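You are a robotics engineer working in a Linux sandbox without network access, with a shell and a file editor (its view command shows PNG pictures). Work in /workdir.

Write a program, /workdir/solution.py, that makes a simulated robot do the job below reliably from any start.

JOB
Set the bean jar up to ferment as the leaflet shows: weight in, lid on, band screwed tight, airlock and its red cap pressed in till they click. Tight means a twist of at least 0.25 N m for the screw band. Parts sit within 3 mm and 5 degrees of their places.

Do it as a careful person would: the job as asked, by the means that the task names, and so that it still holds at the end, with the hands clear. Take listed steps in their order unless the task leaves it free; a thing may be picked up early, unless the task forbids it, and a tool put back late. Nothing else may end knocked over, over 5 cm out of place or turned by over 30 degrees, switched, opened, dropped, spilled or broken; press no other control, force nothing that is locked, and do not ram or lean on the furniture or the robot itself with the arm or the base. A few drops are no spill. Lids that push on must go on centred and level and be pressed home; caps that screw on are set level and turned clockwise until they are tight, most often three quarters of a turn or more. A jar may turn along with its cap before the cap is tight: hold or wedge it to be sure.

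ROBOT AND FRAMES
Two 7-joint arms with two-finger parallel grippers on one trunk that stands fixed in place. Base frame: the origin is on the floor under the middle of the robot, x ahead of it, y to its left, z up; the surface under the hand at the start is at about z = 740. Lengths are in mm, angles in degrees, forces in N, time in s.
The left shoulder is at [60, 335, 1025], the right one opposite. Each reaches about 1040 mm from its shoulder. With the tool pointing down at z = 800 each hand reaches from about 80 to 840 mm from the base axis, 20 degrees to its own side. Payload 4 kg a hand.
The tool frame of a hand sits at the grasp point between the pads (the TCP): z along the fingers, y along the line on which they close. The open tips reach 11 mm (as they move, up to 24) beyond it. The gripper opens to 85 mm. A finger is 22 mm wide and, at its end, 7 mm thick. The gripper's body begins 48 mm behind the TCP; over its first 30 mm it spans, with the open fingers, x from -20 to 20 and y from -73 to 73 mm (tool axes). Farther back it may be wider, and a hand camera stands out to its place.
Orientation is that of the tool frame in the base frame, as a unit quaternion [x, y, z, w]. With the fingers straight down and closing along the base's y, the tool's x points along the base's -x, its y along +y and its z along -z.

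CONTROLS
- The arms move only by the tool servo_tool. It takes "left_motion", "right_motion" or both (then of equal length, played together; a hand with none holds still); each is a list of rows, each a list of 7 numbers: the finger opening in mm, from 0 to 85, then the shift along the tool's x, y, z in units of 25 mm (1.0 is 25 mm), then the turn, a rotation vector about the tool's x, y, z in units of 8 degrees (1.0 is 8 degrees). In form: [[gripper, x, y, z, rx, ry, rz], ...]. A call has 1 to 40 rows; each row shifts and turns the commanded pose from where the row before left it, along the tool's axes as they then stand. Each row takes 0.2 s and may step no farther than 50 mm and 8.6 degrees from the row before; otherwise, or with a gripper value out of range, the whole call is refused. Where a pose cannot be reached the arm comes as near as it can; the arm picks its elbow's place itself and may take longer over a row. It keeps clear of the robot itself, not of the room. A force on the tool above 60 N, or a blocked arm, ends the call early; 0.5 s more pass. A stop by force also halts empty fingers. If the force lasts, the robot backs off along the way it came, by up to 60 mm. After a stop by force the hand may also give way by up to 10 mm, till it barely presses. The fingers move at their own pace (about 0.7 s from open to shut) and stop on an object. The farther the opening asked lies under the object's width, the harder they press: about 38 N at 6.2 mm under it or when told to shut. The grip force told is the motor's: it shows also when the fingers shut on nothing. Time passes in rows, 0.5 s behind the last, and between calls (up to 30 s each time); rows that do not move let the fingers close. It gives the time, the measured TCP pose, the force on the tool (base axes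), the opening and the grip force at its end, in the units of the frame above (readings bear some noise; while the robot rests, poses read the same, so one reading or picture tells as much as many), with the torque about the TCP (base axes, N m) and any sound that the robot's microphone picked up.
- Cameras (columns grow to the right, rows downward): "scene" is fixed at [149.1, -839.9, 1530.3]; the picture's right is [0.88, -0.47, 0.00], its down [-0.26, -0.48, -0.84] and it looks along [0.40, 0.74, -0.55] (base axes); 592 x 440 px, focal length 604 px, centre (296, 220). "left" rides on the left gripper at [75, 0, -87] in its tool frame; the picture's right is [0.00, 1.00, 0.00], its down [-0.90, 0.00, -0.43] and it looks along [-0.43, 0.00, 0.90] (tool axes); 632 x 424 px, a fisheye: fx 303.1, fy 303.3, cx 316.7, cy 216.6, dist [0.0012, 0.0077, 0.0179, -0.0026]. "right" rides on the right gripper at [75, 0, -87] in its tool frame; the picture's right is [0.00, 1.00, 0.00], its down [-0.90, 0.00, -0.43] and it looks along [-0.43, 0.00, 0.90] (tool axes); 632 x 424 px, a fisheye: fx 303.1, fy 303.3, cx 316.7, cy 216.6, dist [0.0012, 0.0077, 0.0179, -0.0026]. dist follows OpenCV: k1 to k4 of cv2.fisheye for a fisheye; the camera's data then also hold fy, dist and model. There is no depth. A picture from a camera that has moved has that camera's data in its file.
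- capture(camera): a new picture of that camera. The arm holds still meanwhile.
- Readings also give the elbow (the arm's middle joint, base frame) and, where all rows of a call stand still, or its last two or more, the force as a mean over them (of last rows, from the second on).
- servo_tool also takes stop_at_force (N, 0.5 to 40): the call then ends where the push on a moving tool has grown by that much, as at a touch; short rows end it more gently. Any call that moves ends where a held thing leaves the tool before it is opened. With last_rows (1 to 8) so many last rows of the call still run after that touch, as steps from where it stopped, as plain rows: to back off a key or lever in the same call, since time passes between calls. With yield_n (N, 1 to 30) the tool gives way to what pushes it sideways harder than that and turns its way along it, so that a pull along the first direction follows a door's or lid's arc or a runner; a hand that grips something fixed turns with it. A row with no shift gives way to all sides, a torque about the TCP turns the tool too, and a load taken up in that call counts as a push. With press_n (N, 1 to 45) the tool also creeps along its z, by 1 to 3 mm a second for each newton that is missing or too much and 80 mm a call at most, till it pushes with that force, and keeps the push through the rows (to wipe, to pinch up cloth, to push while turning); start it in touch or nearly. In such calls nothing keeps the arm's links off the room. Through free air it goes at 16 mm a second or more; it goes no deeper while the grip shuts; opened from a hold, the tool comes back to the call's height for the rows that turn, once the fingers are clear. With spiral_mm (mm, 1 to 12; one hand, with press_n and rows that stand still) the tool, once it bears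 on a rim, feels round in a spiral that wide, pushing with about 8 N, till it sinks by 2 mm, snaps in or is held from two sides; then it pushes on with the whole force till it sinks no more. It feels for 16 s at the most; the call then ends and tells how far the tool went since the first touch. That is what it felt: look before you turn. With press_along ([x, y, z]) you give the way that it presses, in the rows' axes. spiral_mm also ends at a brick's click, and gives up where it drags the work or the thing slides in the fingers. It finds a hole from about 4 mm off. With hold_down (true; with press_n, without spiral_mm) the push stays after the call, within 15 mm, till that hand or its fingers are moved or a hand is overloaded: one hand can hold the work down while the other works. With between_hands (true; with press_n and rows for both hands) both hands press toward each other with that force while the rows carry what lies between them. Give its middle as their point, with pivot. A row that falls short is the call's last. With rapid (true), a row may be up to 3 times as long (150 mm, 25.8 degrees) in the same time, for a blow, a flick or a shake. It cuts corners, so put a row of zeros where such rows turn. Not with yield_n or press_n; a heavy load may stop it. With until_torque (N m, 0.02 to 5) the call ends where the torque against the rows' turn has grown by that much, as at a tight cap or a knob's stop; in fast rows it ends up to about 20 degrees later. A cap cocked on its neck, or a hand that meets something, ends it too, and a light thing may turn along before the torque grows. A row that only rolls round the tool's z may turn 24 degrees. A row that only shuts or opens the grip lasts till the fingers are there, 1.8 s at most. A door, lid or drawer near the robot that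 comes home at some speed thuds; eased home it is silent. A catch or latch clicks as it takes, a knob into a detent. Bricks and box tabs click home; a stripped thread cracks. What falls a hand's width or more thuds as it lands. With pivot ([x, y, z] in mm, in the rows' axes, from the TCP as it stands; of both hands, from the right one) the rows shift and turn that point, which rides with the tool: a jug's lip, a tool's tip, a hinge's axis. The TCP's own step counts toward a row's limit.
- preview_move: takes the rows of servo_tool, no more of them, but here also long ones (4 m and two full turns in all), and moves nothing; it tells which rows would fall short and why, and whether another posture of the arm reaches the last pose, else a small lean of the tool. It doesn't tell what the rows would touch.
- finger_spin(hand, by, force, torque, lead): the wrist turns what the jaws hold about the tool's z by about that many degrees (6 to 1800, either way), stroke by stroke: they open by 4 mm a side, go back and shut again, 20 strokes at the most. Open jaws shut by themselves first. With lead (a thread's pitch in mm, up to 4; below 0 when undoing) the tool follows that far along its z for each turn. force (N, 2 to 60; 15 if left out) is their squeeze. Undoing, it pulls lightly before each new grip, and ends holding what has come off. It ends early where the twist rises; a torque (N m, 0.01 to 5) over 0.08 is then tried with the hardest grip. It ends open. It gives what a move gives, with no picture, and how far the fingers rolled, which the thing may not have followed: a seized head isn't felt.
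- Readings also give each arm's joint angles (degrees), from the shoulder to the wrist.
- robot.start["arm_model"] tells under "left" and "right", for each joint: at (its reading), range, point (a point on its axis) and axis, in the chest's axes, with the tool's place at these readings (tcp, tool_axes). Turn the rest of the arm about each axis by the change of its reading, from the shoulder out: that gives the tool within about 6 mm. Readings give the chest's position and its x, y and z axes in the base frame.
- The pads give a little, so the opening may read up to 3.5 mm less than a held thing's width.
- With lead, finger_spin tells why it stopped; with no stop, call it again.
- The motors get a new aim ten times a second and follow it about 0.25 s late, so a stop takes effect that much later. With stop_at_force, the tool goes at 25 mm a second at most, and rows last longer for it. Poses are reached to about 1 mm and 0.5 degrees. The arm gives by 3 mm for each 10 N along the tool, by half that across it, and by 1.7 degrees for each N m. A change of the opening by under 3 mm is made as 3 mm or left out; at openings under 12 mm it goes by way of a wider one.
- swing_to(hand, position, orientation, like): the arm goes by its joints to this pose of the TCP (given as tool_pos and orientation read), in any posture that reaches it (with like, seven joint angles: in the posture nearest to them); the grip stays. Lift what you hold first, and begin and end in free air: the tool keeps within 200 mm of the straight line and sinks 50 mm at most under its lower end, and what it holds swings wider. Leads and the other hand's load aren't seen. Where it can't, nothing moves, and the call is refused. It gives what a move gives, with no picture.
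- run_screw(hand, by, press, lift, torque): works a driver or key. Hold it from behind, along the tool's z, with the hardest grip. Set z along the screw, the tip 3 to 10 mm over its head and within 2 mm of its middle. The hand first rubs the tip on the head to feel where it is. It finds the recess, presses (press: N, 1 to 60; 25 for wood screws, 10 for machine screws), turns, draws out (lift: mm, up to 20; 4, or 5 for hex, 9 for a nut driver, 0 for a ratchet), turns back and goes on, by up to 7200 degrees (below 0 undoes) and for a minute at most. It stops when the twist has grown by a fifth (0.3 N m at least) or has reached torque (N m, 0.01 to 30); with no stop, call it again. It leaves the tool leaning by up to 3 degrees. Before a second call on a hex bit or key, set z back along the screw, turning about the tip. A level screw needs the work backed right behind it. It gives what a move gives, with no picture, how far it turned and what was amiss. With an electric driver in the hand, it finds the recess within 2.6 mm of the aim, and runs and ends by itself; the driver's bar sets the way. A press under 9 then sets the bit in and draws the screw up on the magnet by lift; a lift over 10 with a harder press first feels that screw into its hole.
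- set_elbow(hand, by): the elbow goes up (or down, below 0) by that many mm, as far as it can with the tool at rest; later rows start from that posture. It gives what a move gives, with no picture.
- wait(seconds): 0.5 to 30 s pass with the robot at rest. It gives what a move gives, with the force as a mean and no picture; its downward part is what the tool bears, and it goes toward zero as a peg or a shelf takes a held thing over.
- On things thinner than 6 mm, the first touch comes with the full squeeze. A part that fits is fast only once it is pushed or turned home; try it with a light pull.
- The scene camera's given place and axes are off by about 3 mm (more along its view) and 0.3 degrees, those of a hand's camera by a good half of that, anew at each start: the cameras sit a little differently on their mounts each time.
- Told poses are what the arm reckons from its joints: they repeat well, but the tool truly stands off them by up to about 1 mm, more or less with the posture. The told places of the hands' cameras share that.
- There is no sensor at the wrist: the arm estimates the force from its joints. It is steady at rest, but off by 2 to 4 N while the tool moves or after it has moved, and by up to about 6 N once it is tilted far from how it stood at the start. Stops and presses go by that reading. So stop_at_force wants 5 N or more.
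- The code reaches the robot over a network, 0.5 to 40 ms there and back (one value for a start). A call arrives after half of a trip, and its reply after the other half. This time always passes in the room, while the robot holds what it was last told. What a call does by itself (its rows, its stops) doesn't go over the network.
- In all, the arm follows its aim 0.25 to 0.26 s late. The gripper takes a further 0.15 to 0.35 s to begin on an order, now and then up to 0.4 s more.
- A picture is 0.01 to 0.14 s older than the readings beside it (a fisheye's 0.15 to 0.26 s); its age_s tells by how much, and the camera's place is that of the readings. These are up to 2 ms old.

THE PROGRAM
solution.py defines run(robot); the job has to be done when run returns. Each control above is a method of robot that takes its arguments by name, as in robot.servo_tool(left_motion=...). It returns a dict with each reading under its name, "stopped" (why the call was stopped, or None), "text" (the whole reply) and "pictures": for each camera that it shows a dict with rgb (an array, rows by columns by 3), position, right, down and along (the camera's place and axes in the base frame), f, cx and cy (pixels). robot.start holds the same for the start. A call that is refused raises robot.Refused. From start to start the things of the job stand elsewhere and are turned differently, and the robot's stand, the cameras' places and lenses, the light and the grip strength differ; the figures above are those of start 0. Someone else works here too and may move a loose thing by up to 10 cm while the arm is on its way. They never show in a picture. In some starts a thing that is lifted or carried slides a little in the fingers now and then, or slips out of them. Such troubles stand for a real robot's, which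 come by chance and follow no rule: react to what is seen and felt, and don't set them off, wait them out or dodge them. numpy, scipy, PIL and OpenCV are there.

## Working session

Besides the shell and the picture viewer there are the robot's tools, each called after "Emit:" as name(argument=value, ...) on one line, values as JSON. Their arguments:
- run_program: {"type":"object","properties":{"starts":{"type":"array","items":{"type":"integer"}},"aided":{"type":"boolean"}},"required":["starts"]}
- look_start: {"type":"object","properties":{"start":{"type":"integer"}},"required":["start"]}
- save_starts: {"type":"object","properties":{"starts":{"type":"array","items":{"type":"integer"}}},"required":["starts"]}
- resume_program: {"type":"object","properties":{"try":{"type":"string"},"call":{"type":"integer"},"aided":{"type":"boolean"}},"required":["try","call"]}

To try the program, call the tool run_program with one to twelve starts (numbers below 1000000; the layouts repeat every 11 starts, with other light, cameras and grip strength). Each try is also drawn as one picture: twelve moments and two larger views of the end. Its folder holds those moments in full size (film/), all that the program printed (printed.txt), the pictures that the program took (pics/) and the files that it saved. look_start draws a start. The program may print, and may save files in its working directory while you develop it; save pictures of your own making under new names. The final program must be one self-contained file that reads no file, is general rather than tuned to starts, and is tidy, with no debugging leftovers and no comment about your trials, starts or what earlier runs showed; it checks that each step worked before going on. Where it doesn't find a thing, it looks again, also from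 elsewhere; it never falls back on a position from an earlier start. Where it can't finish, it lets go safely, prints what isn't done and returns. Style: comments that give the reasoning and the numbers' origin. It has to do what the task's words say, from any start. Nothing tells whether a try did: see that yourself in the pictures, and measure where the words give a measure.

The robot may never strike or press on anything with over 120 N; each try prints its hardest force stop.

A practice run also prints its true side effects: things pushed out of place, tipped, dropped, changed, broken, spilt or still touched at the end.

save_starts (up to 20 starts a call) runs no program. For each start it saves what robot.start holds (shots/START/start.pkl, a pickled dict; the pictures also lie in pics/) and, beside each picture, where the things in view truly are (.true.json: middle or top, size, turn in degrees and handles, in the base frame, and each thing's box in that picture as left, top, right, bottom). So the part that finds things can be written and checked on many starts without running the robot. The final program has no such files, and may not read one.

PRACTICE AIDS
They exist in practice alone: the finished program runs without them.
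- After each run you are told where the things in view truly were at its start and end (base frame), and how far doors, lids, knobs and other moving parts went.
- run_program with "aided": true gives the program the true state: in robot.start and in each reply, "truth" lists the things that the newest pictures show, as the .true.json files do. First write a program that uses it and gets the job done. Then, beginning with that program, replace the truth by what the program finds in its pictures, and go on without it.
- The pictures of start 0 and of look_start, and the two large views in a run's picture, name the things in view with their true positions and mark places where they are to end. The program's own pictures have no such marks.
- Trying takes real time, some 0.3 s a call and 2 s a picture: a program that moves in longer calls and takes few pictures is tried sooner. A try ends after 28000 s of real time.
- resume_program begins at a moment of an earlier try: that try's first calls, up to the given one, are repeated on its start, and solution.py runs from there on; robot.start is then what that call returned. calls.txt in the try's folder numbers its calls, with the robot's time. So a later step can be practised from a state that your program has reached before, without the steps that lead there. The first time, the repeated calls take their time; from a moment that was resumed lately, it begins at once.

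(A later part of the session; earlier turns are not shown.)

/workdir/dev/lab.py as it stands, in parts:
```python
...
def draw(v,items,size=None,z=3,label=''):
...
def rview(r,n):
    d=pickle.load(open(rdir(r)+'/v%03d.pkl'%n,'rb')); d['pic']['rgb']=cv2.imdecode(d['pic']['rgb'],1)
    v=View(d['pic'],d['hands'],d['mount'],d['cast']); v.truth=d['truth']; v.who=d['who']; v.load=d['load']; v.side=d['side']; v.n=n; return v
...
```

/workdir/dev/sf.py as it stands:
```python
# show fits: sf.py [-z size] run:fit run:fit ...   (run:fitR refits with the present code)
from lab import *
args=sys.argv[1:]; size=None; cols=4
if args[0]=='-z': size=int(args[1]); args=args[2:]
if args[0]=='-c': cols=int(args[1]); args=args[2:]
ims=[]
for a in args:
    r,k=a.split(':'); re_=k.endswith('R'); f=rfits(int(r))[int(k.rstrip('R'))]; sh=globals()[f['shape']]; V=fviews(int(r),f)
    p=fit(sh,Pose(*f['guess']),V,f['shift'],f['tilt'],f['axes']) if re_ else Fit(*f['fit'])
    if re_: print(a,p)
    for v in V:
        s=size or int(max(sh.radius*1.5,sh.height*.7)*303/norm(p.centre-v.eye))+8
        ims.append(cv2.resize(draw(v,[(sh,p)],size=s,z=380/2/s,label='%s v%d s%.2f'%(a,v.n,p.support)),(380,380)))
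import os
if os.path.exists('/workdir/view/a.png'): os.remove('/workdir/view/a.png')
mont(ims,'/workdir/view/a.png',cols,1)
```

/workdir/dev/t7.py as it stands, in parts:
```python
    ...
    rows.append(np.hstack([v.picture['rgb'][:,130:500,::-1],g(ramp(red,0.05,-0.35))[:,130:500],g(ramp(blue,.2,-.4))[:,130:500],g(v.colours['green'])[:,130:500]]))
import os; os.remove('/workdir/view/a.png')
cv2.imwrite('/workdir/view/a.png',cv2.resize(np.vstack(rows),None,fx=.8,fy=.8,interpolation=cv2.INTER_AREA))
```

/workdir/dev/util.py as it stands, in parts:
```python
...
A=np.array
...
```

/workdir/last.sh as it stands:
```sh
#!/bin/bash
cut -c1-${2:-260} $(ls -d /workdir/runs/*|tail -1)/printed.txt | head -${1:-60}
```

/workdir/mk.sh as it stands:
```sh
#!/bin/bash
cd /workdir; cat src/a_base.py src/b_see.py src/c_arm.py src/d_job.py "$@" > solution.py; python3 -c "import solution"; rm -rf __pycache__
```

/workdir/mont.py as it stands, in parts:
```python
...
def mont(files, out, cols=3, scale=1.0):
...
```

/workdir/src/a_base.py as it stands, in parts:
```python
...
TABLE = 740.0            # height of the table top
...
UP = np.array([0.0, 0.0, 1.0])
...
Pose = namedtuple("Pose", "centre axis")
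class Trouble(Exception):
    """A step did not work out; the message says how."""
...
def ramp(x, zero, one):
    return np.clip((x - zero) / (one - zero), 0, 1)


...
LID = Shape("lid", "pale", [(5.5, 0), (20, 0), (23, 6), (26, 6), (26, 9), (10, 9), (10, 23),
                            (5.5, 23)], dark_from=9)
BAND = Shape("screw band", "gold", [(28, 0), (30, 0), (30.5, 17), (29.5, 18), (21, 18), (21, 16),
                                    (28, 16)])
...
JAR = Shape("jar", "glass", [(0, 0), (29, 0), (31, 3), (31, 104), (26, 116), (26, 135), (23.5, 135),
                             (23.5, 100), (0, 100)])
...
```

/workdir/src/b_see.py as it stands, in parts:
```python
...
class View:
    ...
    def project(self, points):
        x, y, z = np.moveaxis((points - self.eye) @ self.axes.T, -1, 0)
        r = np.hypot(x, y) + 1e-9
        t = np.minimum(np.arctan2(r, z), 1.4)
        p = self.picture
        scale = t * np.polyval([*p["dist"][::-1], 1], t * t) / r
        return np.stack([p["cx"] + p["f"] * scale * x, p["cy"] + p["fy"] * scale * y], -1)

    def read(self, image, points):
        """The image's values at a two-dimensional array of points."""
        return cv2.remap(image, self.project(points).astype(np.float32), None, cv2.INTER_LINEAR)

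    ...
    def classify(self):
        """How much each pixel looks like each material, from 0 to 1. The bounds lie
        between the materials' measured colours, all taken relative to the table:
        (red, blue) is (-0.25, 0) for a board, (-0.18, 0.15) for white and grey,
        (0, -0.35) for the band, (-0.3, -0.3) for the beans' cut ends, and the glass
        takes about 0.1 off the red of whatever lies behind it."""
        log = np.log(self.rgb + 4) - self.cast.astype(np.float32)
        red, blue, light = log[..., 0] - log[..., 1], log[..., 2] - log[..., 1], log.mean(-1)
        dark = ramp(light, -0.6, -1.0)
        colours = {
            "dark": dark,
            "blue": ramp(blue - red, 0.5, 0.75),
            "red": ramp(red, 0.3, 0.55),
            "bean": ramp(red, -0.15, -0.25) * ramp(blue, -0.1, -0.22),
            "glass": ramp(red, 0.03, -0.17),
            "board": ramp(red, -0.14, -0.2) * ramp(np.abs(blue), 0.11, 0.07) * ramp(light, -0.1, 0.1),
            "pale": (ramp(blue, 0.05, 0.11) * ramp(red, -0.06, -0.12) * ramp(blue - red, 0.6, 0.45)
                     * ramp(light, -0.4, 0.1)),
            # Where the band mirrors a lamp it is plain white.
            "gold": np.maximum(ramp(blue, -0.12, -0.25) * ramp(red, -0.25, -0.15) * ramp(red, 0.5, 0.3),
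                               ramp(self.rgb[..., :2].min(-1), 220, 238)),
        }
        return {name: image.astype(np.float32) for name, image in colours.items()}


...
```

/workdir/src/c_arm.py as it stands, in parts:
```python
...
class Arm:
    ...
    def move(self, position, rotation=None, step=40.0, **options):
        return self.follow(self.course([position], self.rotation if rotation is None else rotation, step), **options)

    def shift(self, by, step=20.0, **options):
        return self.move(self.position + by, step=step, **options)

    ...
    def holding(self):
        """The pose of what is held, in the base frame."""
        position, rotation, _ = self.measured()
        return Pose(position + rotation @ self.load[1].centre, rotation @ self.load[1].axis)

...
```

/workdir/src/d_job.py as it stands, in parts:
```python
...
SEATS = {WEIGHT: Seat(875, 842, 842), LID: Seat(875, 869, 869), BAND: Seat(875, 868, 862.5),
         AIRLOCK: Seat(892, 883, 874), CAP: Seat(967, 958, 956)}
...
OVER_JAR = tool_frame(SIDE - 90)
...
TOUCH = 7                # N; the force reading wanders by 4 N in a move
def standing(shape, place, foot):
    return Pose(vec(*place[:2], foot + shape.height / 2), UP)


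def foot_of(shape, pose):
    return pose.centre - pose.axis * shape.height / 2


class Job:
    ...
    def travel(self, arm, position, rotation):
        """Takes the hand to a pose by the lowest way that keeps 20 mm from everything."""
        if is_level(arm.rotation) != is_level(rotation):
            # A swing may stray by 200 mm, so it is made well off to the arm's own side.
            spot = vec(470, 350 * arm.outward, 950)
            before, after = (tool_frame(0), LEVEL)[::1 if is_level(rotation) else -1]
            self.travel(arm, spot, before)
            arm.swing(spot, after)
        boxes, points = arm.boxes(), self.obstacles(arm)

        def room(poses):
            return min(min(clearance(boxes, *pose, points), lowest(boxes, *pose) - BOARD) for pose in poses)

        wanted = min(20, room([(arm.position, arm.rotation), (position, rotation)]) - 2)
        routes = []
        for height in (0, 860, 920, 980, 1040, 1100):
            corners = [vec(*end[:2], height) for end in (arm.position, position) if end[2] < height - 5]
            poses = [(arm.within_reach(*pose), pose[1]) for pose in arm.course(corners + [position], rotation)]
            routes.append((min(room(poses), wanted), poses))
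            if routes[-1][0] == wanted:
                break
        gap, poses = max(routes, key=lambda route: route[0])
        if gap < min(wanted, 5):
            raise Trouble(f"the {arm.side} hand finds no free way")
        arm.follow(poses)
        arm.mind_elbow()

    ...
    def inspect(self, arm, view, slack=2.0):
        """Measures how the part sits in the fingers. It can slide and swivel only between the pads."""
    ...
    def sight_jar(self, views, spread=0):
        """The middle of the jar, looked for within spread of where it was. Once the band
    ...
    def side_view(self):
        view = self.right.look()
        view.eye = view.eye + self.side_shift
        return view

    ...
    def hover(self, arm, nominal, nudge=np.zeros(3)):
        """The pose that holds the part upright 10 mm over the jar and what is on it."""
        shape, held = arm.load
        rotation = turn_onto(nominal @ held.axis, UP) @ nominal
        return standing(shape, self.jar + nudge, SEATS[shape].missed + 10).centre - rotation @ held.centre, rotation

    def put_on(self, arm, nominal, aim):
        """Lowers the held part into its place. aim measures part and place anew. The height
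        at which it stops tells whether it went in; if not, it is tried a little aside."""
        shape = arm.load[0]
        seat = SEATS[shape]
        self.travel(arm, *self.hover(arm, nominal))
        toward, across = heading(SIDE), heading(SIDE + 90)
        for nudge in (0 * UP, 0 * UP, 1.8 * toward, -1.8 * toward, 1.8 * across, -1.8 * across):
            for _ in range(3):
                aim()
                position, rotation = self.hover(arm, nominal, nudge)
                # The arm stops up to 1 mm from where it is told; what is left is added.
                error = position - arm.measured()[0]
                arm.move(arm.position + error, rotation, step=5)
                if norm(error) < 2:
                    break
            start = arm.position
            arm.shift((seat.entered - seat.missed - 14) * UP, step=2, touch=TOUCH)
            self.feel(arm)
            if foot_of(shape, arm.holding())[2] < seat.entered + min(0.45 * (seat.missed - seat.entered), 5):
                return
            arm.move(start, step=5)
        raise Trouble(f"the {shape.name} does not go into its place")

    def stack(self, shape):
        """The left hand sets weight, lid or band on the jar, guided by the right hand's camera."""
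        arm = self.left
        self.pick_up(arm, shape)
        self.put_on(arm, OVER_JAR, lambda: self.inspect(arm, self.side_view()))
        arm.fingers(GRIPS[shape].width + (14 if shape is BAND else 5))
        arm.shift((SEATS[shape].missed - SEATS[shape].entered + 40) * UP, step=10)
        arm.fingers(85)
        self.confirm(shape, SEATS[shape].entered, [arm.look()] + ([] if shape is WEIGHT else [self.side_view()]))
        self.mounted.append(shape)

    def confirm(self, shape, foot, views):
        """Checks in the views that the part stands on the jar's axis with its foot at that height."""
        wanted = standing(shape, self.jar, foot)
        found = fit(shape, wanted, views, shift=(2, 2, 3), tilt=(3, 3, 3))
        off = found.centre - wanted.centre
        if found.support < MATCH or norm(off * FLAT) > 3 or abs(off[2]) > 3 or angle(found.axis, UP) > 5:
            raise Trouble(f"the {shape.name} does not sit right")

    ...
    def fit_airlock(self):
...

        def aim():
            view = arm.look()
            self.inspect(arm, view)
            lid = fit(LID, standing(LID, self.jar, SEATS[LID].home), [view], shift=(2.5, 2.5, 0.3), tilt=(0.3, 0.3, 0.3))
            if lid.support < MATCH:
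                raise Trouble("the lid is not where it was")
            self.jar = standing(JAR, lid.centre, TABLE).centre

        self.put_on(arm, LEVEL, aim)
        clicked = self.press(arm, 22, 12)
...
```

```bash
cd /workdir; ./last.sh 150 190 | tail -n +26
```

```text
 105.7 #69 l servo_tool put_on<stack pos [482.0 -39.8 879.0] F [-0.8 0.5 -0.4] w 14.8 J [34, 43, -14, 76, 11, 62, -30] | stopped in row 24 (left hand): TOUCH; the commanded pose now |  
 111.9   fit12 weight  confirm<stack v[17] s 0.54 c [482.0 -40.2 855.1] d [0.1 -0.4 0.1] tilt 1.7 err [0.0 -0.2 0.1]
 117.8   find lid     locate<grasp s 1.08 c [730.0 270.0 759.5] err [-2.0 1.0 0.5]
 117.8   fit13 lid     locate<grasp v[18, 19] s 0.96 c [732.9 269.3 760.1] d [2.9 -0.7 0.6] tilt 0.5 err [0.9 0.3 1.1]
 117.8   grasp lid pos [732.9 269.3 783.1] cam az -10 lean 0 askew 0 open 38 (0.1 s)
 122.8   fit14 lid     grasp<pick_up v[20] s 0.95 c [732.9 269.6 759.9] d [0.0 0.3 0.4] tilt 0.1 err [0.9 0.6 0.9]
 126.7   fit15 lid     grasp<pick_up v[21] s 0.94 c [732.7 269.2 759.8] d [-0.1 -0.1 0.3] tilt 0.3 err [0.7 0.2 0.8]
 130.2   fit16 lid     inspect<grasp v[22] s 0.93 c [733.1 269.7 814.6] d [0.2 0.1 0.3] tilt 0.3 err [0.1 -0.3 0.6]
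 134.4   fit17 lid     inspect<put_on v[23] s 0.58 c [482.0 -39.9 896.0] d [0.3 -0.1 -0.6] tilt 0.5 err [1.0 0.1 -0.0] tt 1
 138.0 #97 l servo_tool put_on<stack pos [481.7 -40.1 904.2] F [1.2 1.2 0.9] w 19.6 J [34, 41, -14, 74, 10, 65, -29] | stopped in row 10 (left hand): TOUCH; the commanded pose now |  
 144.4   fit18 lid     confirm<stack v[24, 25] s 0.79 c [481.4 -40.2 880.7] d [-0.5 -0.4 0.2] tilt 0.4 err [0.4 -0.2 0.7]
 147.5   find ew band search<locate s 0.21 c [607.5 127.5 757.0] err [2.5 -1.5 0.0]
 150.1   find ew band search<locate s 1.06 c [605.0 130.0 757.0] err [0.0 1.0 0.0]
 155.4   find peg     locate<grasp s 0.73 c [720.0 95.0 758.0] 
 155.4   find ew band locate<grasp s 1.04 c [605.0 127.5 757.0] err [0.0 -1.5 0.0]
 155.4   find peg     locate<grasp s 0.73 c [720.0 95.0 758.0] 
 155.4   fit19 ew band locate<grasp v[28, 29] s 0.72 c [605.0 128.5 757.4] d [-0.0 1.0 0.4] tilt 1.2 err [-0.0 -0.5 0.4]
 155.4   grasp screw band pos [605.0 128.5 771.2] cam az -20 lean 0 askew 0 open 79 (0.1 s)
 160.3   fit20 ew band grasp<pick_up v[30] s 0.80 c [605.5 128.6 757.9] d [0.5 0.1 0.9] tilt 1.0 err [0.5 -0.4 0.9]
 164.1   fit21 ew band grasp<pick_up v[31] s 0.94 c [605.6 128.4 758.1] d [0.7 -0.0 1.1] tilt 0.7 err [0.6 -0.6 1.1]
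 168.4   fit22 ew band inspect<grasp v[32] s 0.96 c [606.0 128.8 812.6] d [-0.0 -0.0 0.4] tilt 0.7 err [1.0 -0.2 1.6]
 171.3   fit23 ew band inspect<put_on v[33] s 0.44 c [480.5 -38.5 891.5] d [-1.0 0.3 -3.0] tilt 0.3 err [0.5 0.5 -1.5]
 173.1   fit24 ew band inspect<put_on v[34] s 0.49 c [482.4 -39.7 893.8] d [0.5 -0.1 0.4] tilt 0.9 err [0.4 0.3 -1.2]
 175.4 #136 l servo_tool put_on<stack pos [481.5 -39.9 906.6] F [-0.5 0.4 0.6] w 60.8 J [34, 41, -13, 74, 10, 65, -28] | stopped in row 5 (left hand): TOUCH; the commanded pose now  |  
 177.1   fit25 ew band inspect<put_on v[35] s 0.70 c [480.5 -40.3 894.8] d [-0.0 0.1 0.6] tilt 1.1 err [0.5 -0.3 -0.2] tt 1
 179.5 #141 l servo_tool put_on<stack pos [481.4 -39.6 905.1] F [0.6 0.2 -0.4] w 60.8 J [34, 42, -13, 73, 9, 67, -28] | stopped in row 6 (left hand): TOUCH; the commanded pose now  |  
 181.2   fit26 ew band inspect<put_on v[36] s 0.89 c [482.6 -39.9 893.8] d [0.1 -0.0 -0.0] tilt 0.2 err [0.6 0.1 -0.2]
 183.9 #146 l servo_tool put_on<stack pos [482.6 -37.4 903.1] F [1.9 1.5 -1.2] w 60.8 J [34, 42, -13, 73, 9, 66, -28] | stopped in row 7 (left hand): TOUCH; the commanded pose now  |  
 185.8   fit27 ew band inspect<put_on v[37] s 1.00 c [482.2 -38.0 893.9] d [-0.2 0.1 0.3] tilt 0.6 err [0.2 -0.0 -0.1]
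 187.6   fit28 ew band inspect<put_on v[38] s 0.98 c [481.8 -41.7 894.3] d [0.3 0.1 -0.1] tilt 0.3 err [0.8 0.3 -0.7]
 190.6 #154 l servo_tool put_on<stack pos [480.7 -41.1 898.1] F [0.3 -0.6 1.4] w 60.8 J [35, 42, -13, 74, 9, 65, -28] | stopped in row 8 (left hand): TOUCH; the commanded pose now  |  
 192.7   fit29 ew band inspect<put_on v[39] s 0.98 c [481.2 -40.2 895.3] d [-0.5 0.2 1.4] tilt 0.9 err [0.2 -0.2 0.3] tt 2
 194.5   fit30 ew band inspect<put_on v[40] s 0.98 c [480.0 -39.8 894.0] d [0.3 -0.0 -0.4] tilt 0.5 err [1.0 0.2 0.0] tt 1
 197.7 #162 l servo_tool put_on<stack pos [479.2 -39.1 898.9] F [-0.4 -0.8 0.8] w 60.8 J [34, 41, -13, 75, 9, 64, -28] | stopped in row 9 (left hand): TOUCH; the commanded pose now  |  
 199.6   fit31 ew band inspect<put_on v[41] s 1.00 c [480.1 -39.0 893.2] d [-0.2 0.2 0.1] tilt 1.3 err [0.1 -0.0 0.2] tt 2
 201.4   fit32 ew band inspect<put_on v[42] s 1.00 c [483.6 -39.7 894.2] d [0.2 0.0 0.1] tilt 0.1 err [0.6 0.3 0.2] tt 1
 204.4 #170 l servo_tool put_on<stack pos [483.3 -41.7 898.6] F [0.2 0.8 0.7] w 60.8 J [35, 43, -12, 71, 9, 68, -27] | stopped in row 9 (left hand): TOUCH; the commanded pose now  |  
 205.4 #171 TROUBLE put_on<stack: the screw band does not go into its place
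END t 205 calls 171 pics 43
```

```bash
cd /workdir/dev; cat > sv.py <<'E'
# show views: sv.py run n n n ... (crop centre)
from lab import *
import os
r=int(sys.argv[1]); ims=[]
for n in sys.argv[2:]:
    v=rview(r,int(n)); im=np.ascontiguousarray(v.picture['rgb'][:,90:540,::-1]); cv2.putText(im,'v%s %s'%(n,v.who),(4,14),0,.45,(0,255,0),1); ims.append(im)
    print(n,{k[-6:]:(t['centre'],t['tilt']) for k,t in v.truth.items() if 'board' not in k})
if os.path.exists('/workdir/view/a.png'): os.remove('/workdir/view/a.png')
mont(ims,'/workdir/view/a.png',4 if len(ims)!=6 else 3,1)
E
python3 sv.py 20 25 33 34 35 36 37 39 42
```

```text
25 {'an jar': ([482.0, -40.0, 807.0], 0), 'weight': ([482.0, -40.0, 855.0], 0), 'ed lid': ([481.0, -40.0, 880.0], 0), 'w band': ([605.0, 129.0, 757.0], 0), 'irlock': ([575.0, -249.0, 764.0], 90), 'ck cap': ([662.0, -168.0, 755.0], 0)}
33 {'an jar': ([484.0, -34.0, 810.0], 39), 'weight': ([473.0, -63.0, 846.0], 39), 'ed lid': ([462.0, -89.0, 871.0], 69), 'w band': ([480.0, -39.0, 893.0], 0), 'irlock': ([575.0, -249.0, 764.0], 90), 'ck cap': ([662.0, -168.0, 755.0], 0)}
34 {'an jar': ([484.0, -33.0, 810.0], 39), 'weight': ([473.0, -62.0, 846.0], 39), 'ed lid': ([463.0, -88.0, 871.0], 68), 'w band': ([482.0, -40.0, 895.0], 0), 'irlock': ([575.0, -249.0, 764.0], 90), 'ck cap': ([662.0, -168.0, 755.0], 0)}
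35 {'an jar': ([484.0, -34.0, 810.0], 39), 'weight': ([473.0, -63.0, 846.0], 39), 'ed lid': ([463.0, -89.0, 870.0], 68), 'w band': ([480.0, -40.0, 895.0], 1), 'irlock': ([575.0, -249.0, 764.0], 90), 'ck cap': ([662.0, -168.0, 755.0], 0)}
36 {'an jar': ([483.0, -35.0, 809.0], 40), 'weight': ([472.0, -65.0, 845.0], 40), 'ed lid': ([465.0, -86.0, 868.0], 56), 'w band': ([482.0, -40.0, 894.0], 0), 'irlock': ([575.0, -249.0, 764.0], 90), 'ck cap': ([662.0, -168.0, 755.0], 0)}
37 {'an jar': ([483.0, -36.0, 809.0], 41), 'weight': ([472.0, -66.0, 844.0], 41), 'ed lid': ([467.0, -82.0, 864.0], 41), 'w band': ([482.0, -38.0, 894.0], 0), 'irlock': ([575.0, -249.0, 764.0], 90), 'ck cap': ([662.0, -168.0, 755.0], 0)}
39 {'an jar': ([483.0, -36.0, 809.0], 41), 'weight': ([471.0, -66.0, 844.0], 41), 'ed lid': ([466.0, -82.0, 863.0], 41), 'w band': ([481.0, -40.0, 895.0], 2), 'irlock': ([575.0, -249.0, 764.0], 90), 'ck cap': ([662.0, -168.0, 755.0], 0)}
42 {'an jar': ([483.0, -36.0, 809.0], 42), 'weight': ([471.0, -67.0, 843.0], 42), 'ed lid': ([466.0, -82.0, 863.0], 42), 'w band': ([483.0, -40.0, 894.0], 1), 'irlock': ([575.0, -249.0, 764.0], 90), 'ck cap': ([662.0, -168.0, 755.0], 0)}
```

View /workdir/view/a.png

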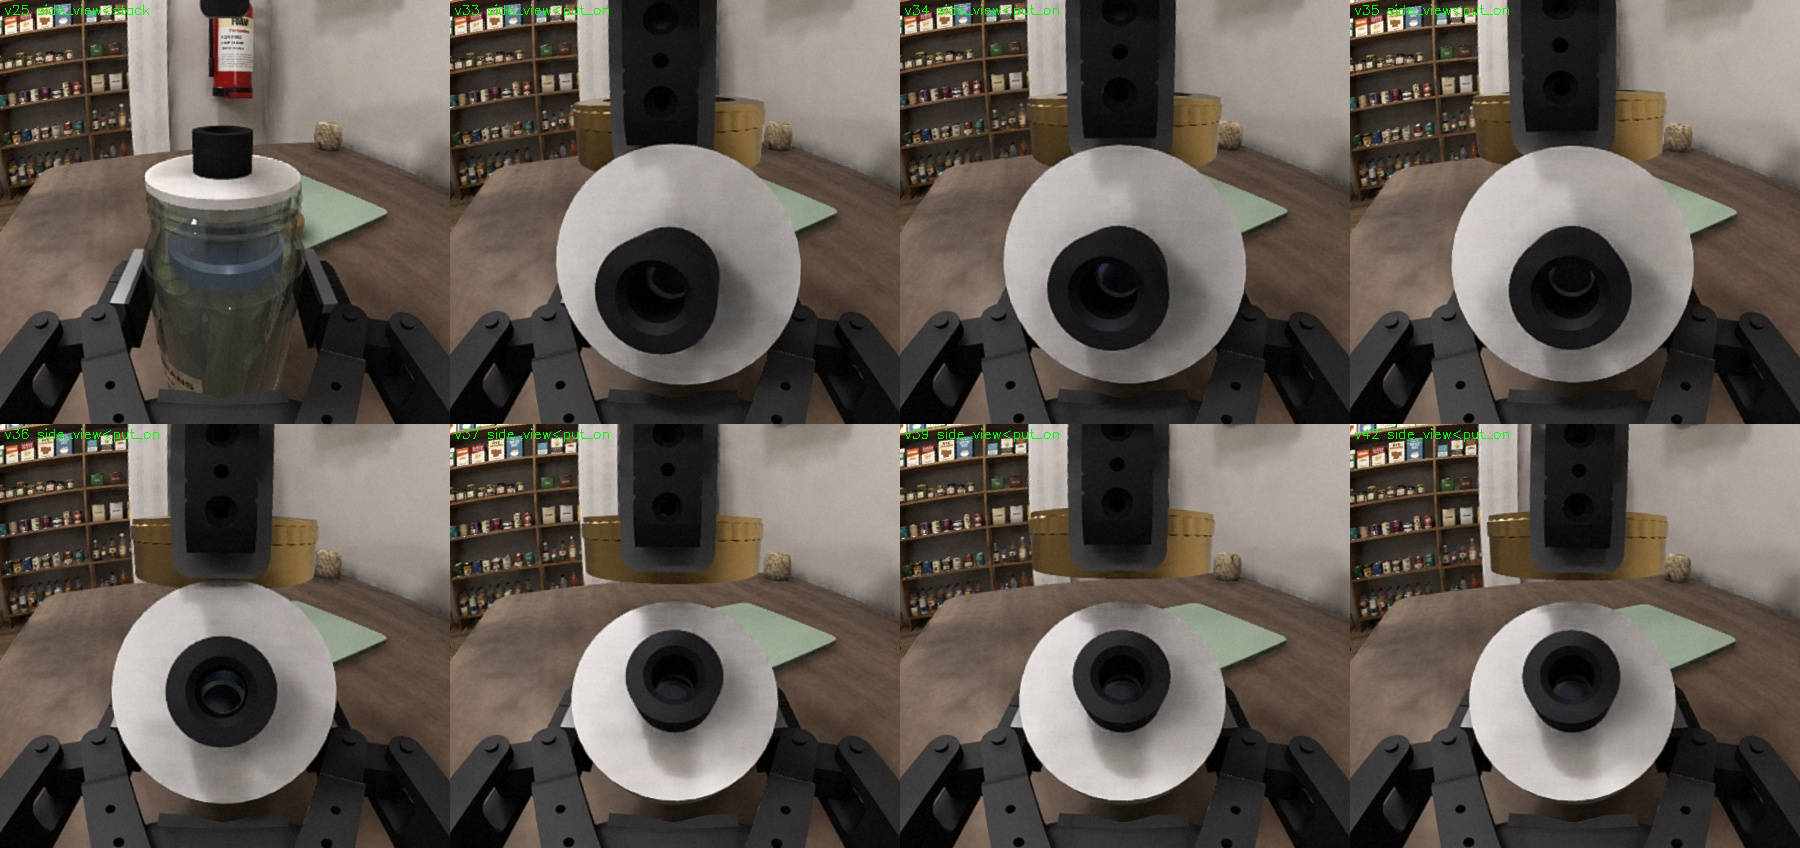

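```bash
cd /workdir/dev; cat > t9.py <<'E'
from lab import *
import os
ims=[]
for r,n in ((20,0),(20,26),(20,27),(20,28),(20,29),(20,30)):
    v=rview(r,n); c=A([605,129,766.]); a=np.linspace(0,6.28,24)
    P=c+25.5*np.c_[np.cos(a),np.sin(a),0*a]; rgb=v.read(v.rgb,P[None])[0]; log=np.log(rgb+4)-v.cast
    print(n,np.median(rgb,0),'red',np.median(log[:,0]-log[:,1]).round(2),'blue',np.median(log[:,2]-log[:,1]).round(2),'light',np.median(log.mean(1)).round(2),np.exp(v.cast))
    ims.append(draw(v,[(BAND,Pose(c-[0,0,9],UP))],size=70,z=2)); 
    x,y=v.project(c-[0,0,9]).astype(int); g=cv2.getRectSubPix(v.colours['gold'],(140,140),(float(x),float(y))); ims.append(cv2.resize(cv2.cvtColor((g*255).astype(np.uint8),8),(280,280)))
os.remove('/workdir/view/a.png'); mont(ims,'/workdir/view/a.png',6,1)
E
python3 t9.py
```

```text
0 [224.37 223.64 220.47] red -0.15 blue 0.12 light 0.84 [113.44  97.12  85.99]
26 [223.21 222.27 203.67] red -0.15 blue 0.03 light 0.81 [113.44  97.12  85.99]
27 [135.33 111.13  66.63] red 0.04 blue -0.36 light 0.06 [113.44  97.12  85.99]
28 [174.9  152.13  94.22] red -0.02 blue -0.34 light 0.35 [113.44  97.12  85.99]
29 [254.48 244.31 198.6 ] red -0.11 blue -0.08 light 0.87 [113.44  97.12  85.99]
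30 [153.57 128.24  78.15] red 0.02 blue -0.34 light 0.2 [113.44  97.12  85.99]
```

View /workdir/view/a.png

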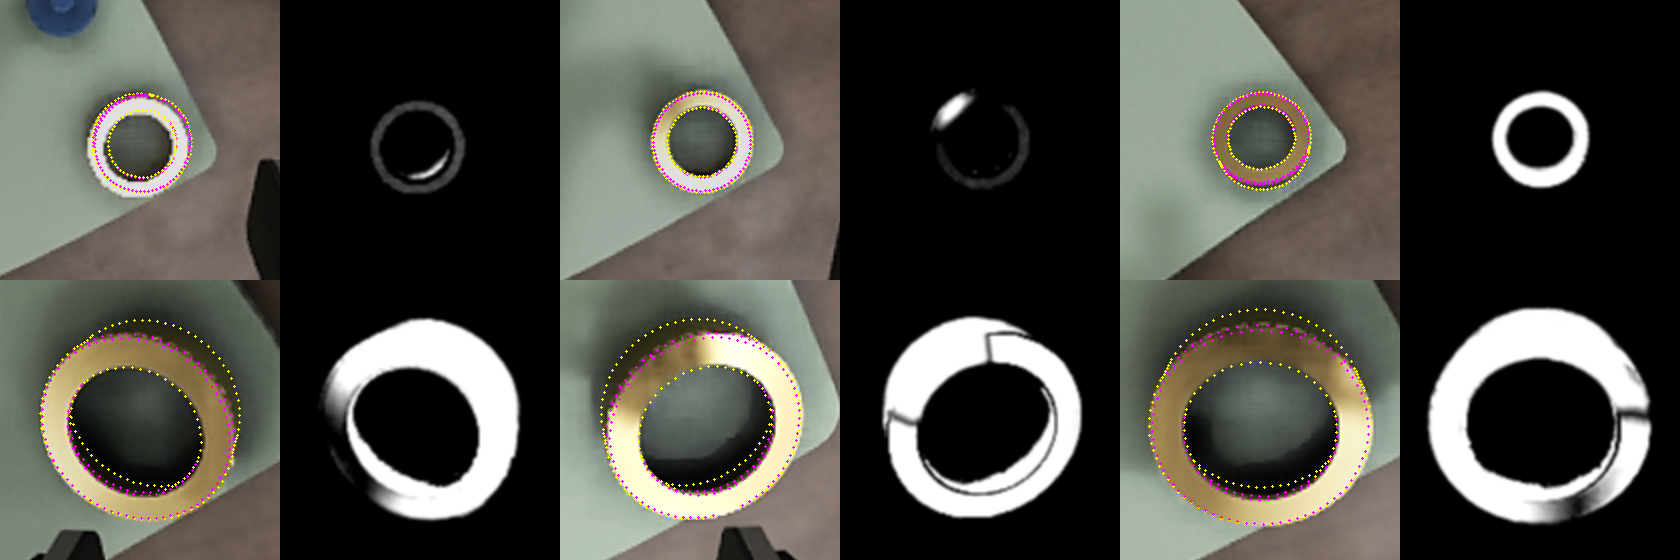

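```bash
cd /workdir && python3 - <<'E'
p='src/b_see.py'; s=open(p).read()
s=s.replace('''            # Where the band mirrors a lamp it is plain white.
            "gold": np.maximum(ramp(blue, -0.12, -0.25) * ramp(red, -0.25, -0.15) * ramp(red, 0.5, 0.3),
                               ramp(self.rgb[..., :2].min(-1), 220, 238)),
''','''            "gold": np.maximum(ramp(blue, -0.12, -0.25) * ramp(red, -0.25, -0.15), glare) * ramp(red, 0.5, 0.3),
''')
s=s.replace('''        dark = ramp(light, -0.6, -1.0)
        colours = {
            "dark": dark,
''','''        # Where the band mirrors a lamp it is as white as the picture gets.
        glare = ramp(self.rgb[..., 0] / np.percentile(self.rgb[..., 0], 99.95), 0.8, 0.92) * ramp(light, 0.3, 0.5)
        colours = {
            "dark": ramp(light, -0.6, -1.0),
''')
open(p,'w').write(s)
p='src/d_job.py'; s=open(p).read()
s=s.replace('''        wanted = min(20, room([(arm.position, arm.rotation), (position, rotation)]) - 2)
''','''        if room([(position, rotation)]) < 3:
            raise Trouble(f"there is no room for the {arm.side} hand where it is needed")
        wanted = min(20, room([(arm.position, arm.rotation), (position, rotation)]) - 2)
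''')
s=s.replace('''        self.travel(arm, *self.hover(arm, nominal))
''','''        position, rotation = self.hover(arm, nominal)
        self.travel(arm, position + (35 if shape is BAND else 18) * UP, rotation)
        if shape is not BAND:
            arm.move(position, step=10)
''')
s=s.replace('''        self.put_on(arm, OVER_JAR, lambda: self.inspect(arm, self.side_view()))
''','''
        def aim():
            view = self.side_view()
            self.inspect(arm, view)
            below, foot = (LID, SEATS[LID].home) if shape is BAND else (JAR, TABLE)
            self.confirm(below, foot, [view])

        self.put_on(arm, OVER_JAR, aim)
''')
s=s.replace('''        if shape is not BAND:
            arm.move(position, step=10)
''','''        arm.move(position, step=10)
''')
s=s.replace('''        return standing(shape, self.jar + nudge, SEATS[shape].missed + 10).centre - rotation @ held.centre, rotation''','''        top = SEATS[LID].home + LID.height if shape is BAND else SEATS[shape].missed
        return standing(shape, self.jar + nudge, top + 8).centre - rotation @ held.centre, rotation''')
s=s.replace("position + (35 if shape is BAND else 18) * UP","position + 20 * UP").replace("upright 10 mm over","upright 8 mm over")
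s=s.replace('''            arm.shift((seat.entered - seat.missed - 14) * UP, step=2, touch=TOUCH)''','''            arm.shift((seat.entered - 4 - foot_of(shape, arm.holding())[2]) * UP, step=2, touch=TOUCH)''')
open(p,'w').write(s)
E
./mk.sh dev/hook.py
```

```text
(no output)
```

Emit:
run_program(starts=[9], aided=true)

```text
start 9: the program ran to its end; ended at 102 s after 71 calls; force stops 0; side effects: ferment jar is still touched; ferment weight is still touched; picture: runs/021_start9/film.png
truly, at the start (base frame, mm): bean jar middle [690.0, -15.0, 807.0], turned -83.0 degrees; pickle weight middle [704.0, 149.0, 761.0], turned -20.0 degrees; vented lid middle [732.0, 269.0, 759.0], turned 105.0 degrees; screw band middle [604.0, 129.0, 757.0], turned -35.0 degrees; airlock middle [575.0, -249.0, 764.0], turned 36.0 degrees; airlock cap middle [662.0, -168.0, 755.0], turned -97.0 degrees; pale green peg board middle [681.0, -252.0, 754.0], turned -97.0 degrees; pale green board middle [664.0, 195.0, 744.0], turned -78.0 degrees
truly, at the end (base frame, mm): bean jar middle [481.0, -40.0, 808.0], turned -82.0 degrees; pickle weight middle [480.0, -40.0, 895.0], turned -20.0 degrees; vented lid middle [732.0, 269.0, 759.0], turned 105.0 degrees; screw band middle [604.0, 129.0, 757.0], turned -35.0 degrees; airlock middle [575.0, -249.0, 764.0], turned 36.0 degrees; airlock cap middle [662.0, -168.0, 755.0], turned -97.0 degrees; pale green peg board middle [681.0, -252.0, 754.0], turned -97.0 degrees; pale green board middle [664.0, 195.0, 744.0], turned -78.0 degrees
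88.3 -18.0 807.5] err [-1.7 -3.0 0.5]
  41.3   fit1 jar     sight_jar<close_on_jar v[4] s 0.81 c [689.2 -15.3 807.5] d [0.9 2.7 -0.0] tilt 0.0 err [-0.8 -0.3 0.5]
  45.3   fit2 jar     sight_jar<close_on_jar v[5] s 0.78 c [689.7 -15.3 807.3] d [0.5 0.1 -0.2] tilt 0.1 err [-0.3 -0.3 0.3]
  57.2 #27 r servo_tool carry_jar<fetch_jar pos [478.7 -46.3 833.9] F [1.1 0.6 -1.5] w 61.2 J [-18, 64, -25, 128, 67, -54, 17] | stopped in row 8 (right hand): TOUCH; the commanded pose now |  
  62.7   find jar     sight_jar<close_on_jar s 0.26 c [483.1 -43.1 807.5] err [2.1 -3.1 0.5]
  62.7   fit3 jar     sight_jar<close_on_jar v[6] s 0.81 c [480.1 -41.0 807.3] d [-3.0 2.1 -0.2] tilt 0.1 err [-0.9 -1.0 0.3]
  66.0   fit4 jar     sight_jar<close_on_jar v[7] s 0.82 c [480.1 -40.8 807.3] d [-0.0 0.2 -0.2] tilt 0.1 err [-0.9 -0.8 0.3]
  71.5   fit5 jar     sight_jar<measure_mouth v[8] s 0.66 c [479.5 -41.2 807.6] d [-0.6 -0.4 0.1] tilt 0.1 err [-1.5 -1.2 -0.4]
  77.0   fit6 jar     sight_jar<measure_mouth v[9, 10] s 0.76 c [481.1 -39.8 807.9] d [1.1 1.0 0.4] tilt 0.0 err [0.1 0.2 -0.1]
  82.6   find weight  locate<grasp s 0.87 c [700.0 147.5 761.0] err [-4.0 -1.5 0.0]
  82.6   find lid     locate<grasp s 1.08 c [730.0 272.5 759.5] err [-2.0 3.5 0.5]
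  82.6   find ew band locate<grasp s 1.01 c [607.5 127.5 757.0] err [3.5 -1.5 0.0]
  82.6   find peg     locate<grasp s 0.65 c [602.5 112.5 758.0] 
  82.6   fit7 weight  locate<grasp v[11, 12] s 0.89 c [704.0 148.5 762.3] d [4.0 1.0 1.3] tilt 0.8 err [0.0 -0.5 1.3]
  82.6   grasp weight pos [704.0 148.5 785.3] cam az -20 lean 0 askew 0 open 32 (0.2 s)
  88.2   fit8 weight  grasp<pick_up v[13] s 0.87 c [703.7 148.8 761.3] d [-0.3 0.3 0.3] tilt 0.4 err [-0.3 -0.2 0.3]
  92.1   fit9 weight  grasp<pick_up v[14] s 0.80 c [703.5 148.7 761.2] d [-0.5 0.2 0.2] tilt 0.3 err [-0.5 -0.3 0.2]
  95.8   fit10 weight  inspect<grasp v[15] s 1.00 c [703.6 149.0 816.7] d [0.2 0.1 0.2] tilt 0.5 err [-0.4 -0.0 0.7]
 100.4   fit11 weight  inspect<aim v[16] s 0.68 c [483.5 -39.9 897.3] d [1.0 -0.3 0.5] tilt 0.4 err [1.5 0.1 0.3]
 100.4   fit12 jar     confirm<aim v[16] s 0.55 c [481.4 -38.4 805.2] d [0.3 1.3 -2.3] tilt 1.4 err [0.4 1.6 -2.8]
 102.4   fit13 weight  inspect<aim v[17] s 0.58 c [481.3 -39.9 896.1] d [0.1 -0.0 -0.1] tilt 0.4 err [1.3 0.1 1.1]
 102.4   fit14 jar     confirm<aim v[17] s 0.47 c [481.5 -38.7 803.5] d [0.4 1.1 -4.0] tilt 2.8 err [0.5 1.3 -4.5]
 102.4 #71 TROUBLE confirm<aim: the jar does not sit right
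END t 102 calls 71 pics 18
```

```bash
cd /workdir && python3 - <<'E'
p='src/d_job.py'; s=open(p).read()
s=s.replace('''            below, foot = (LID, SEATS[LID].home) if shape is BAND else (JAR, TABLE)
            self.confirm(below, foot, [view])
''','''            if shape is BAND:
                self.confirm(LID, SEATS[LID].home, [view])
            else:
                self.sight_jar([view])
''')
open(p,'w').write(s)
E
./mk.sh dev/hook.py
```

```text
(no output)
```

Emit:
run_program(starts=[9], aided=true)

```text
start 9: the program ran to its end; ended at 175 s after 140 calls; force stops 0; side effects: ferment jar is still touched; ferment lid is still touched; picture: runs/022_start9/film.png
truly, at the start (base frame, mm): bean jar middle [690.0, -15.0, 807.0], turned -83.0 degrees; pickle weight middle [704.0, 149.0, 761.0], turned -20.0 degrees; vented lid middle [732.0, 269.0, 759.0], turned 105.0 degrees; screw band middle [604.0, 129.0, 757.0], turned -35.0 degrees; airlock middle [575.0, -249.0, 764.0], turned 36.0 degrees; airlock cap middle [662.0, -168.0, 755.0], turned -97.0 degrees; pale green peg board middle [681.0, -252.0, 754.0], turned -97.0 degrees; pale green board middle [664.0, 195.0, 744.0], turned -78.0 degrees
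truly, at the end (base frame, mm): bean jar middle [480.0, -38.0, 808.0], turned -82.0 degrees; pickle weight middle [480.0, -38.0, 855.0], turned -21.0 degrees; vented lid middle [487.0, -40.0, 892.0], turned 91.0 degrees; screw band middle [605.0, 129.0, 757.0], turned -35.0 degrees; airlock middle [575.0, -249.0, 764.0], turned 36.0 degrees; airlock cap middle [662.0, -168.0, 755.0], turned -97.0 degrees; pale green peg board middle [681.0, -252.0, 754.0], turned -97.0 degrees; pale green board middle [664.0, 195.0, 744.0], turned -78.0 degrees
1.5   fit26 lid     inspect<aim v[27] s 0.38 c [479.7 -37.8 894.1] d [-0.1 0.0 -0.1] tilt 2.1 err [-4.3 1.2 4.1] tt 4
 151.5   fit27 jar     sight_jar<aim v[27] s 0.54 c [480.6 -35.8 807.5] d [0.6 2.4 -0.0] tilt 0.1 err [0.6 2.2 -0.5]
 154.2 #115 l servo_tool put_on<stack pos [484.0 -38.1 910.4] F [1.1 0.8 0.4] w 19.6 J [34, 38, -13, 78, 11, 60, -30] | stopped in row 6 (left hand): TOUCH; the commanded pose now  |  
 156.1   fit28 lid     inspect<aim v[28] s 0.44 c [481.9 -36.4 894.2] d [0.3 -0.1 -0.2] tilt 0.3 err [-4.1 1.6 3.2] tt 6
 156.1   fit29 jar     sight_jar<aim v[28] s 0.54 c [480.5 -35.9 807.3] d [0.4 2.3 -0.2] tilt 0.0 err [0.5 2.1 -0.7]
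 158.0   fit30 lid     inspect<aim v[29] s 0.43 c [479.3 -39.6 895.0] d [-0.0 0.0 -0.0] tilt 0.4 err [-4.7 1.4 3.0] tt 6
 158.0   fit31 jar     sight_jar<aim v[29] s 0.52 c [480.1 -38.5 807.4] d [0.0 -0.3 -0.1] tilt 0.1 err [0.1 -0.5 -0.6]
 160.8 #123 l servo_tool put_on<stack pos [482.5 -40.3 910.2] F [0.1 -0.1 0.2] w 19.2 J [35, 38, -13, 79, 12, 60, -30] | stopped in row 6 (left hand): TOUCH; the commanded pose now  |  
 162.7   fit32 lid     inspect<aim v[30] s 0.45 c [477.4 -40.2 894.5] d [-1.1 0.4 0.0] tilt 1.1 err [-5.6 1.8 3.5] tt 7
 162.7   fit33 jar     sight_jar<aim v[30] s 0.54 c [480.5 -36.1 807.4] d [0.4 2.1 -0.1] tilt 0.0 err [0.5 1.9 -0.6]
 164.6   fit34 lid     inspect<aim v[31] s 0.41 c [477.5 -37.4 894.3] d [-1.5 0.5 0.2] tilt 1.9 err [-6.5 2.6 3.3] tt 7
 164.6   fit35 jar     sight_jar<aim v[31] s 0.54 c [480.6 -36.1 807.3] d [0.5 2.1 -0.2] tilt 0.1 err [0.6 1.9 -0.7]
 167.4 #131 l servo_tool put_on<stack pos [482.3 -39.2 909.6] F [1.3 0.3 -1.3] w 19.2 J [36, 37, -12, 82, 12, 56, -32] | stopped in row 7 (left hand): TOUCH; the commanded pose now  |  
 169.4   fit36 lid     inspect<aim v[32] s 0.39 c [477.4 -37.1 894.5] d [-0.2 0.1 0.0] tilt 0.7 err [-7.6 2.9 3.5] tt 9
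 169.4   fit37 jar     sight_jar<aim v[32] s 0.54 c [480.6 -36.1 807.3] d [0.5 2.1 -0.2] tilt 0.0 err [0.6 1.9 0.3]
 171.3   fit38 lid     inspect<aim v[33] s 0.33 c [484.2 -39.2 894.8] d [2.1 -0.8 0.2] tilt 2.8 err [-4.8 1.8 2.8] tt 10
 171.3   fit39 jar     sight_jar<aim v[33] s 0.51 c [480.6 -36.1 807.4] d [0.5 2.1 -0.1] tilt 0.0 err [0.6 1.9 -0.6]
 173.9 #139 l servo_tool put_on<stack pos [485.5 -40.7 910.1] F [0.2 0.0 0.9] w 19.2 J [35, 38, -12, 79, 11, 59, -30] | stopped in row 6 (left hand): TOUCH; the commanded pose now  |  
 174.8 #140 TROUBLE put_on<stack: the lid does not go into its place
END t 175 calls 140 pics 34
```

```bash
cd /workdir; ./last.sh 150 170 | sed -n '27,46p'; cd dev; python3 sf.py 22:11 22:13 22:20 22:22 22:24 22:26 22:21 22:23
```

```text
 101.6   fit11 weight  inspect<aim v[16] s 0.67 c [481.4 -38.3 896.4] d [0.7 -0.2 0.3] tilt 0.8 err [0.4 -0.3 0.4] tt 1
 101.6   fit12 jar     sight_jar<aim v[16] s 0.54 c [480.2 -37.9 807.4] d [0.1 0.3 -0.1] tilt 0.0 err [0.2 0.1 -0.6]
 114.3   fit13 weight  confirm<stack v[17] s 0.57 c [480.3 -37.8 855.4] d [0.3 0.4 0.4] tilt 1.2 err [0.3 0.2 0.4]
 120.2   find lid     locate<grasp s 1.08 c [730.0 270.0 759.5] err [-2.0 1.0 0.5]
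 120.2   fit14 lid     locate<grasp v[18, 19] s 0.96 c [732.8 269.3 760.2] d [2.8 -0.7 0.7] tilt 0.3 err [0.8 0.3 1.2]
 120.2   grasp lid pos [732.8 269.3 783.1] cam az -10 lean 0 askew 0 open 38 (0.1 s)
 125.7   fit15 lid     grasp<pick_up v[20] s 0.93 c [732.7 269.2 760.1] d [-0.0 -0.2 0.6] tilt 0.4 err [0.7 0.2 1.1]
 129.5   fit16 lid     grasp<pick_up v[21] s 0.94 c [732.5 269.3 759.9] d [-0.3 -0.0 0.4] tilt 0.4 err [0.5 0.3 0.9]
 133.1   fit17 lid     inspect<grasp v[22] s 0.92 c [733.2 269.9 815.3] d [0.3 0.0 0.6] tilt 0.5 err [0.2 -0.1 0.3]
 138.1   fit18 lid     inspect<aim v[23] s 0.35 c [480.8 -38.3 898.4] d [-0.1 0.1 2.8] tilt 2.3 err [0.8 -0.3 3.4] tt 1
 138.1   fit19 jar     sight_jar<aim v[23] s 0.57 c [479.8 -38.0 807.5] d [-0.3 0.2 -0.0] tilt 0.0 err [0.8 -0.0 -0.5]
 140.0   fit20 lid     inspect<aim v[24] s 0.38 c [480.3 -38.2 894.3] d [0.4 -0.1 0.2] tilt 0.6 err [0.3 -0.2 3.3] tt 1
 140.0   fit21 jar     sight_jar<aim v[24] s 0.55 c [480.4 -35.6 807.6] d [0.3 2.6 0.1] tilt 0.0 err [1.4 2.4 -0.4]
 143.2 #102 l servo_tool put_on<stack pos [480.9 -38.4 905.1] F [-0.3 -0.2 0.3] w 19.6 J [34, 42, -14, 72, 10, 68, -28] | stopped in row 9 (left hand): TOUCH; the command
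 145.2   fit22 lid     inspect<aim v[25] s 0.40 c [477.4 -36.7 893.6] d [-2.6 0.9 -0.2] tilt 1.4 err [-1.6 1.3 3.6]
 145.2   fit23 jar     sight_jar<aim v[25] s 0.55 c [480.4 -36.1 807.6] d [0.3 2.1 0.1] tilt 0.0 err [0.4 1.9 -0.4]
 147.1   fit24 lid     inspect<aim v[26] s 0.38 c [477.5 -38.3 895.1] d [-2.2 0.8 0.5] tilt 2.7 err [-4.5 1.7 4.1] tt 1
 147.1   fit25 jar     sight_jar<aim v[26] s 0.57 c [480.4 -35.8 807.4] d [0.3 2.4 -0.1] tilt 0.0 err [0.4 2.2 -0.6]
 149.7 #110 l servo_tool put_on<stack pos [483.6 -39.3 910.4] F [-0.1 0.9 2.2] w 19.6 J [34, 40, -13, 76, 10, 63, -29] | stopped in row 6 (left hand): TOUCH; the commande
 151.5   fit26 lid     inspect<aim v[27] s 0.38 c [479.7 -37.8 894.1] d [-0.1 0.0 -0.1] tilt 2.1 err [-4.3 1.2 4.1] tt 4
```

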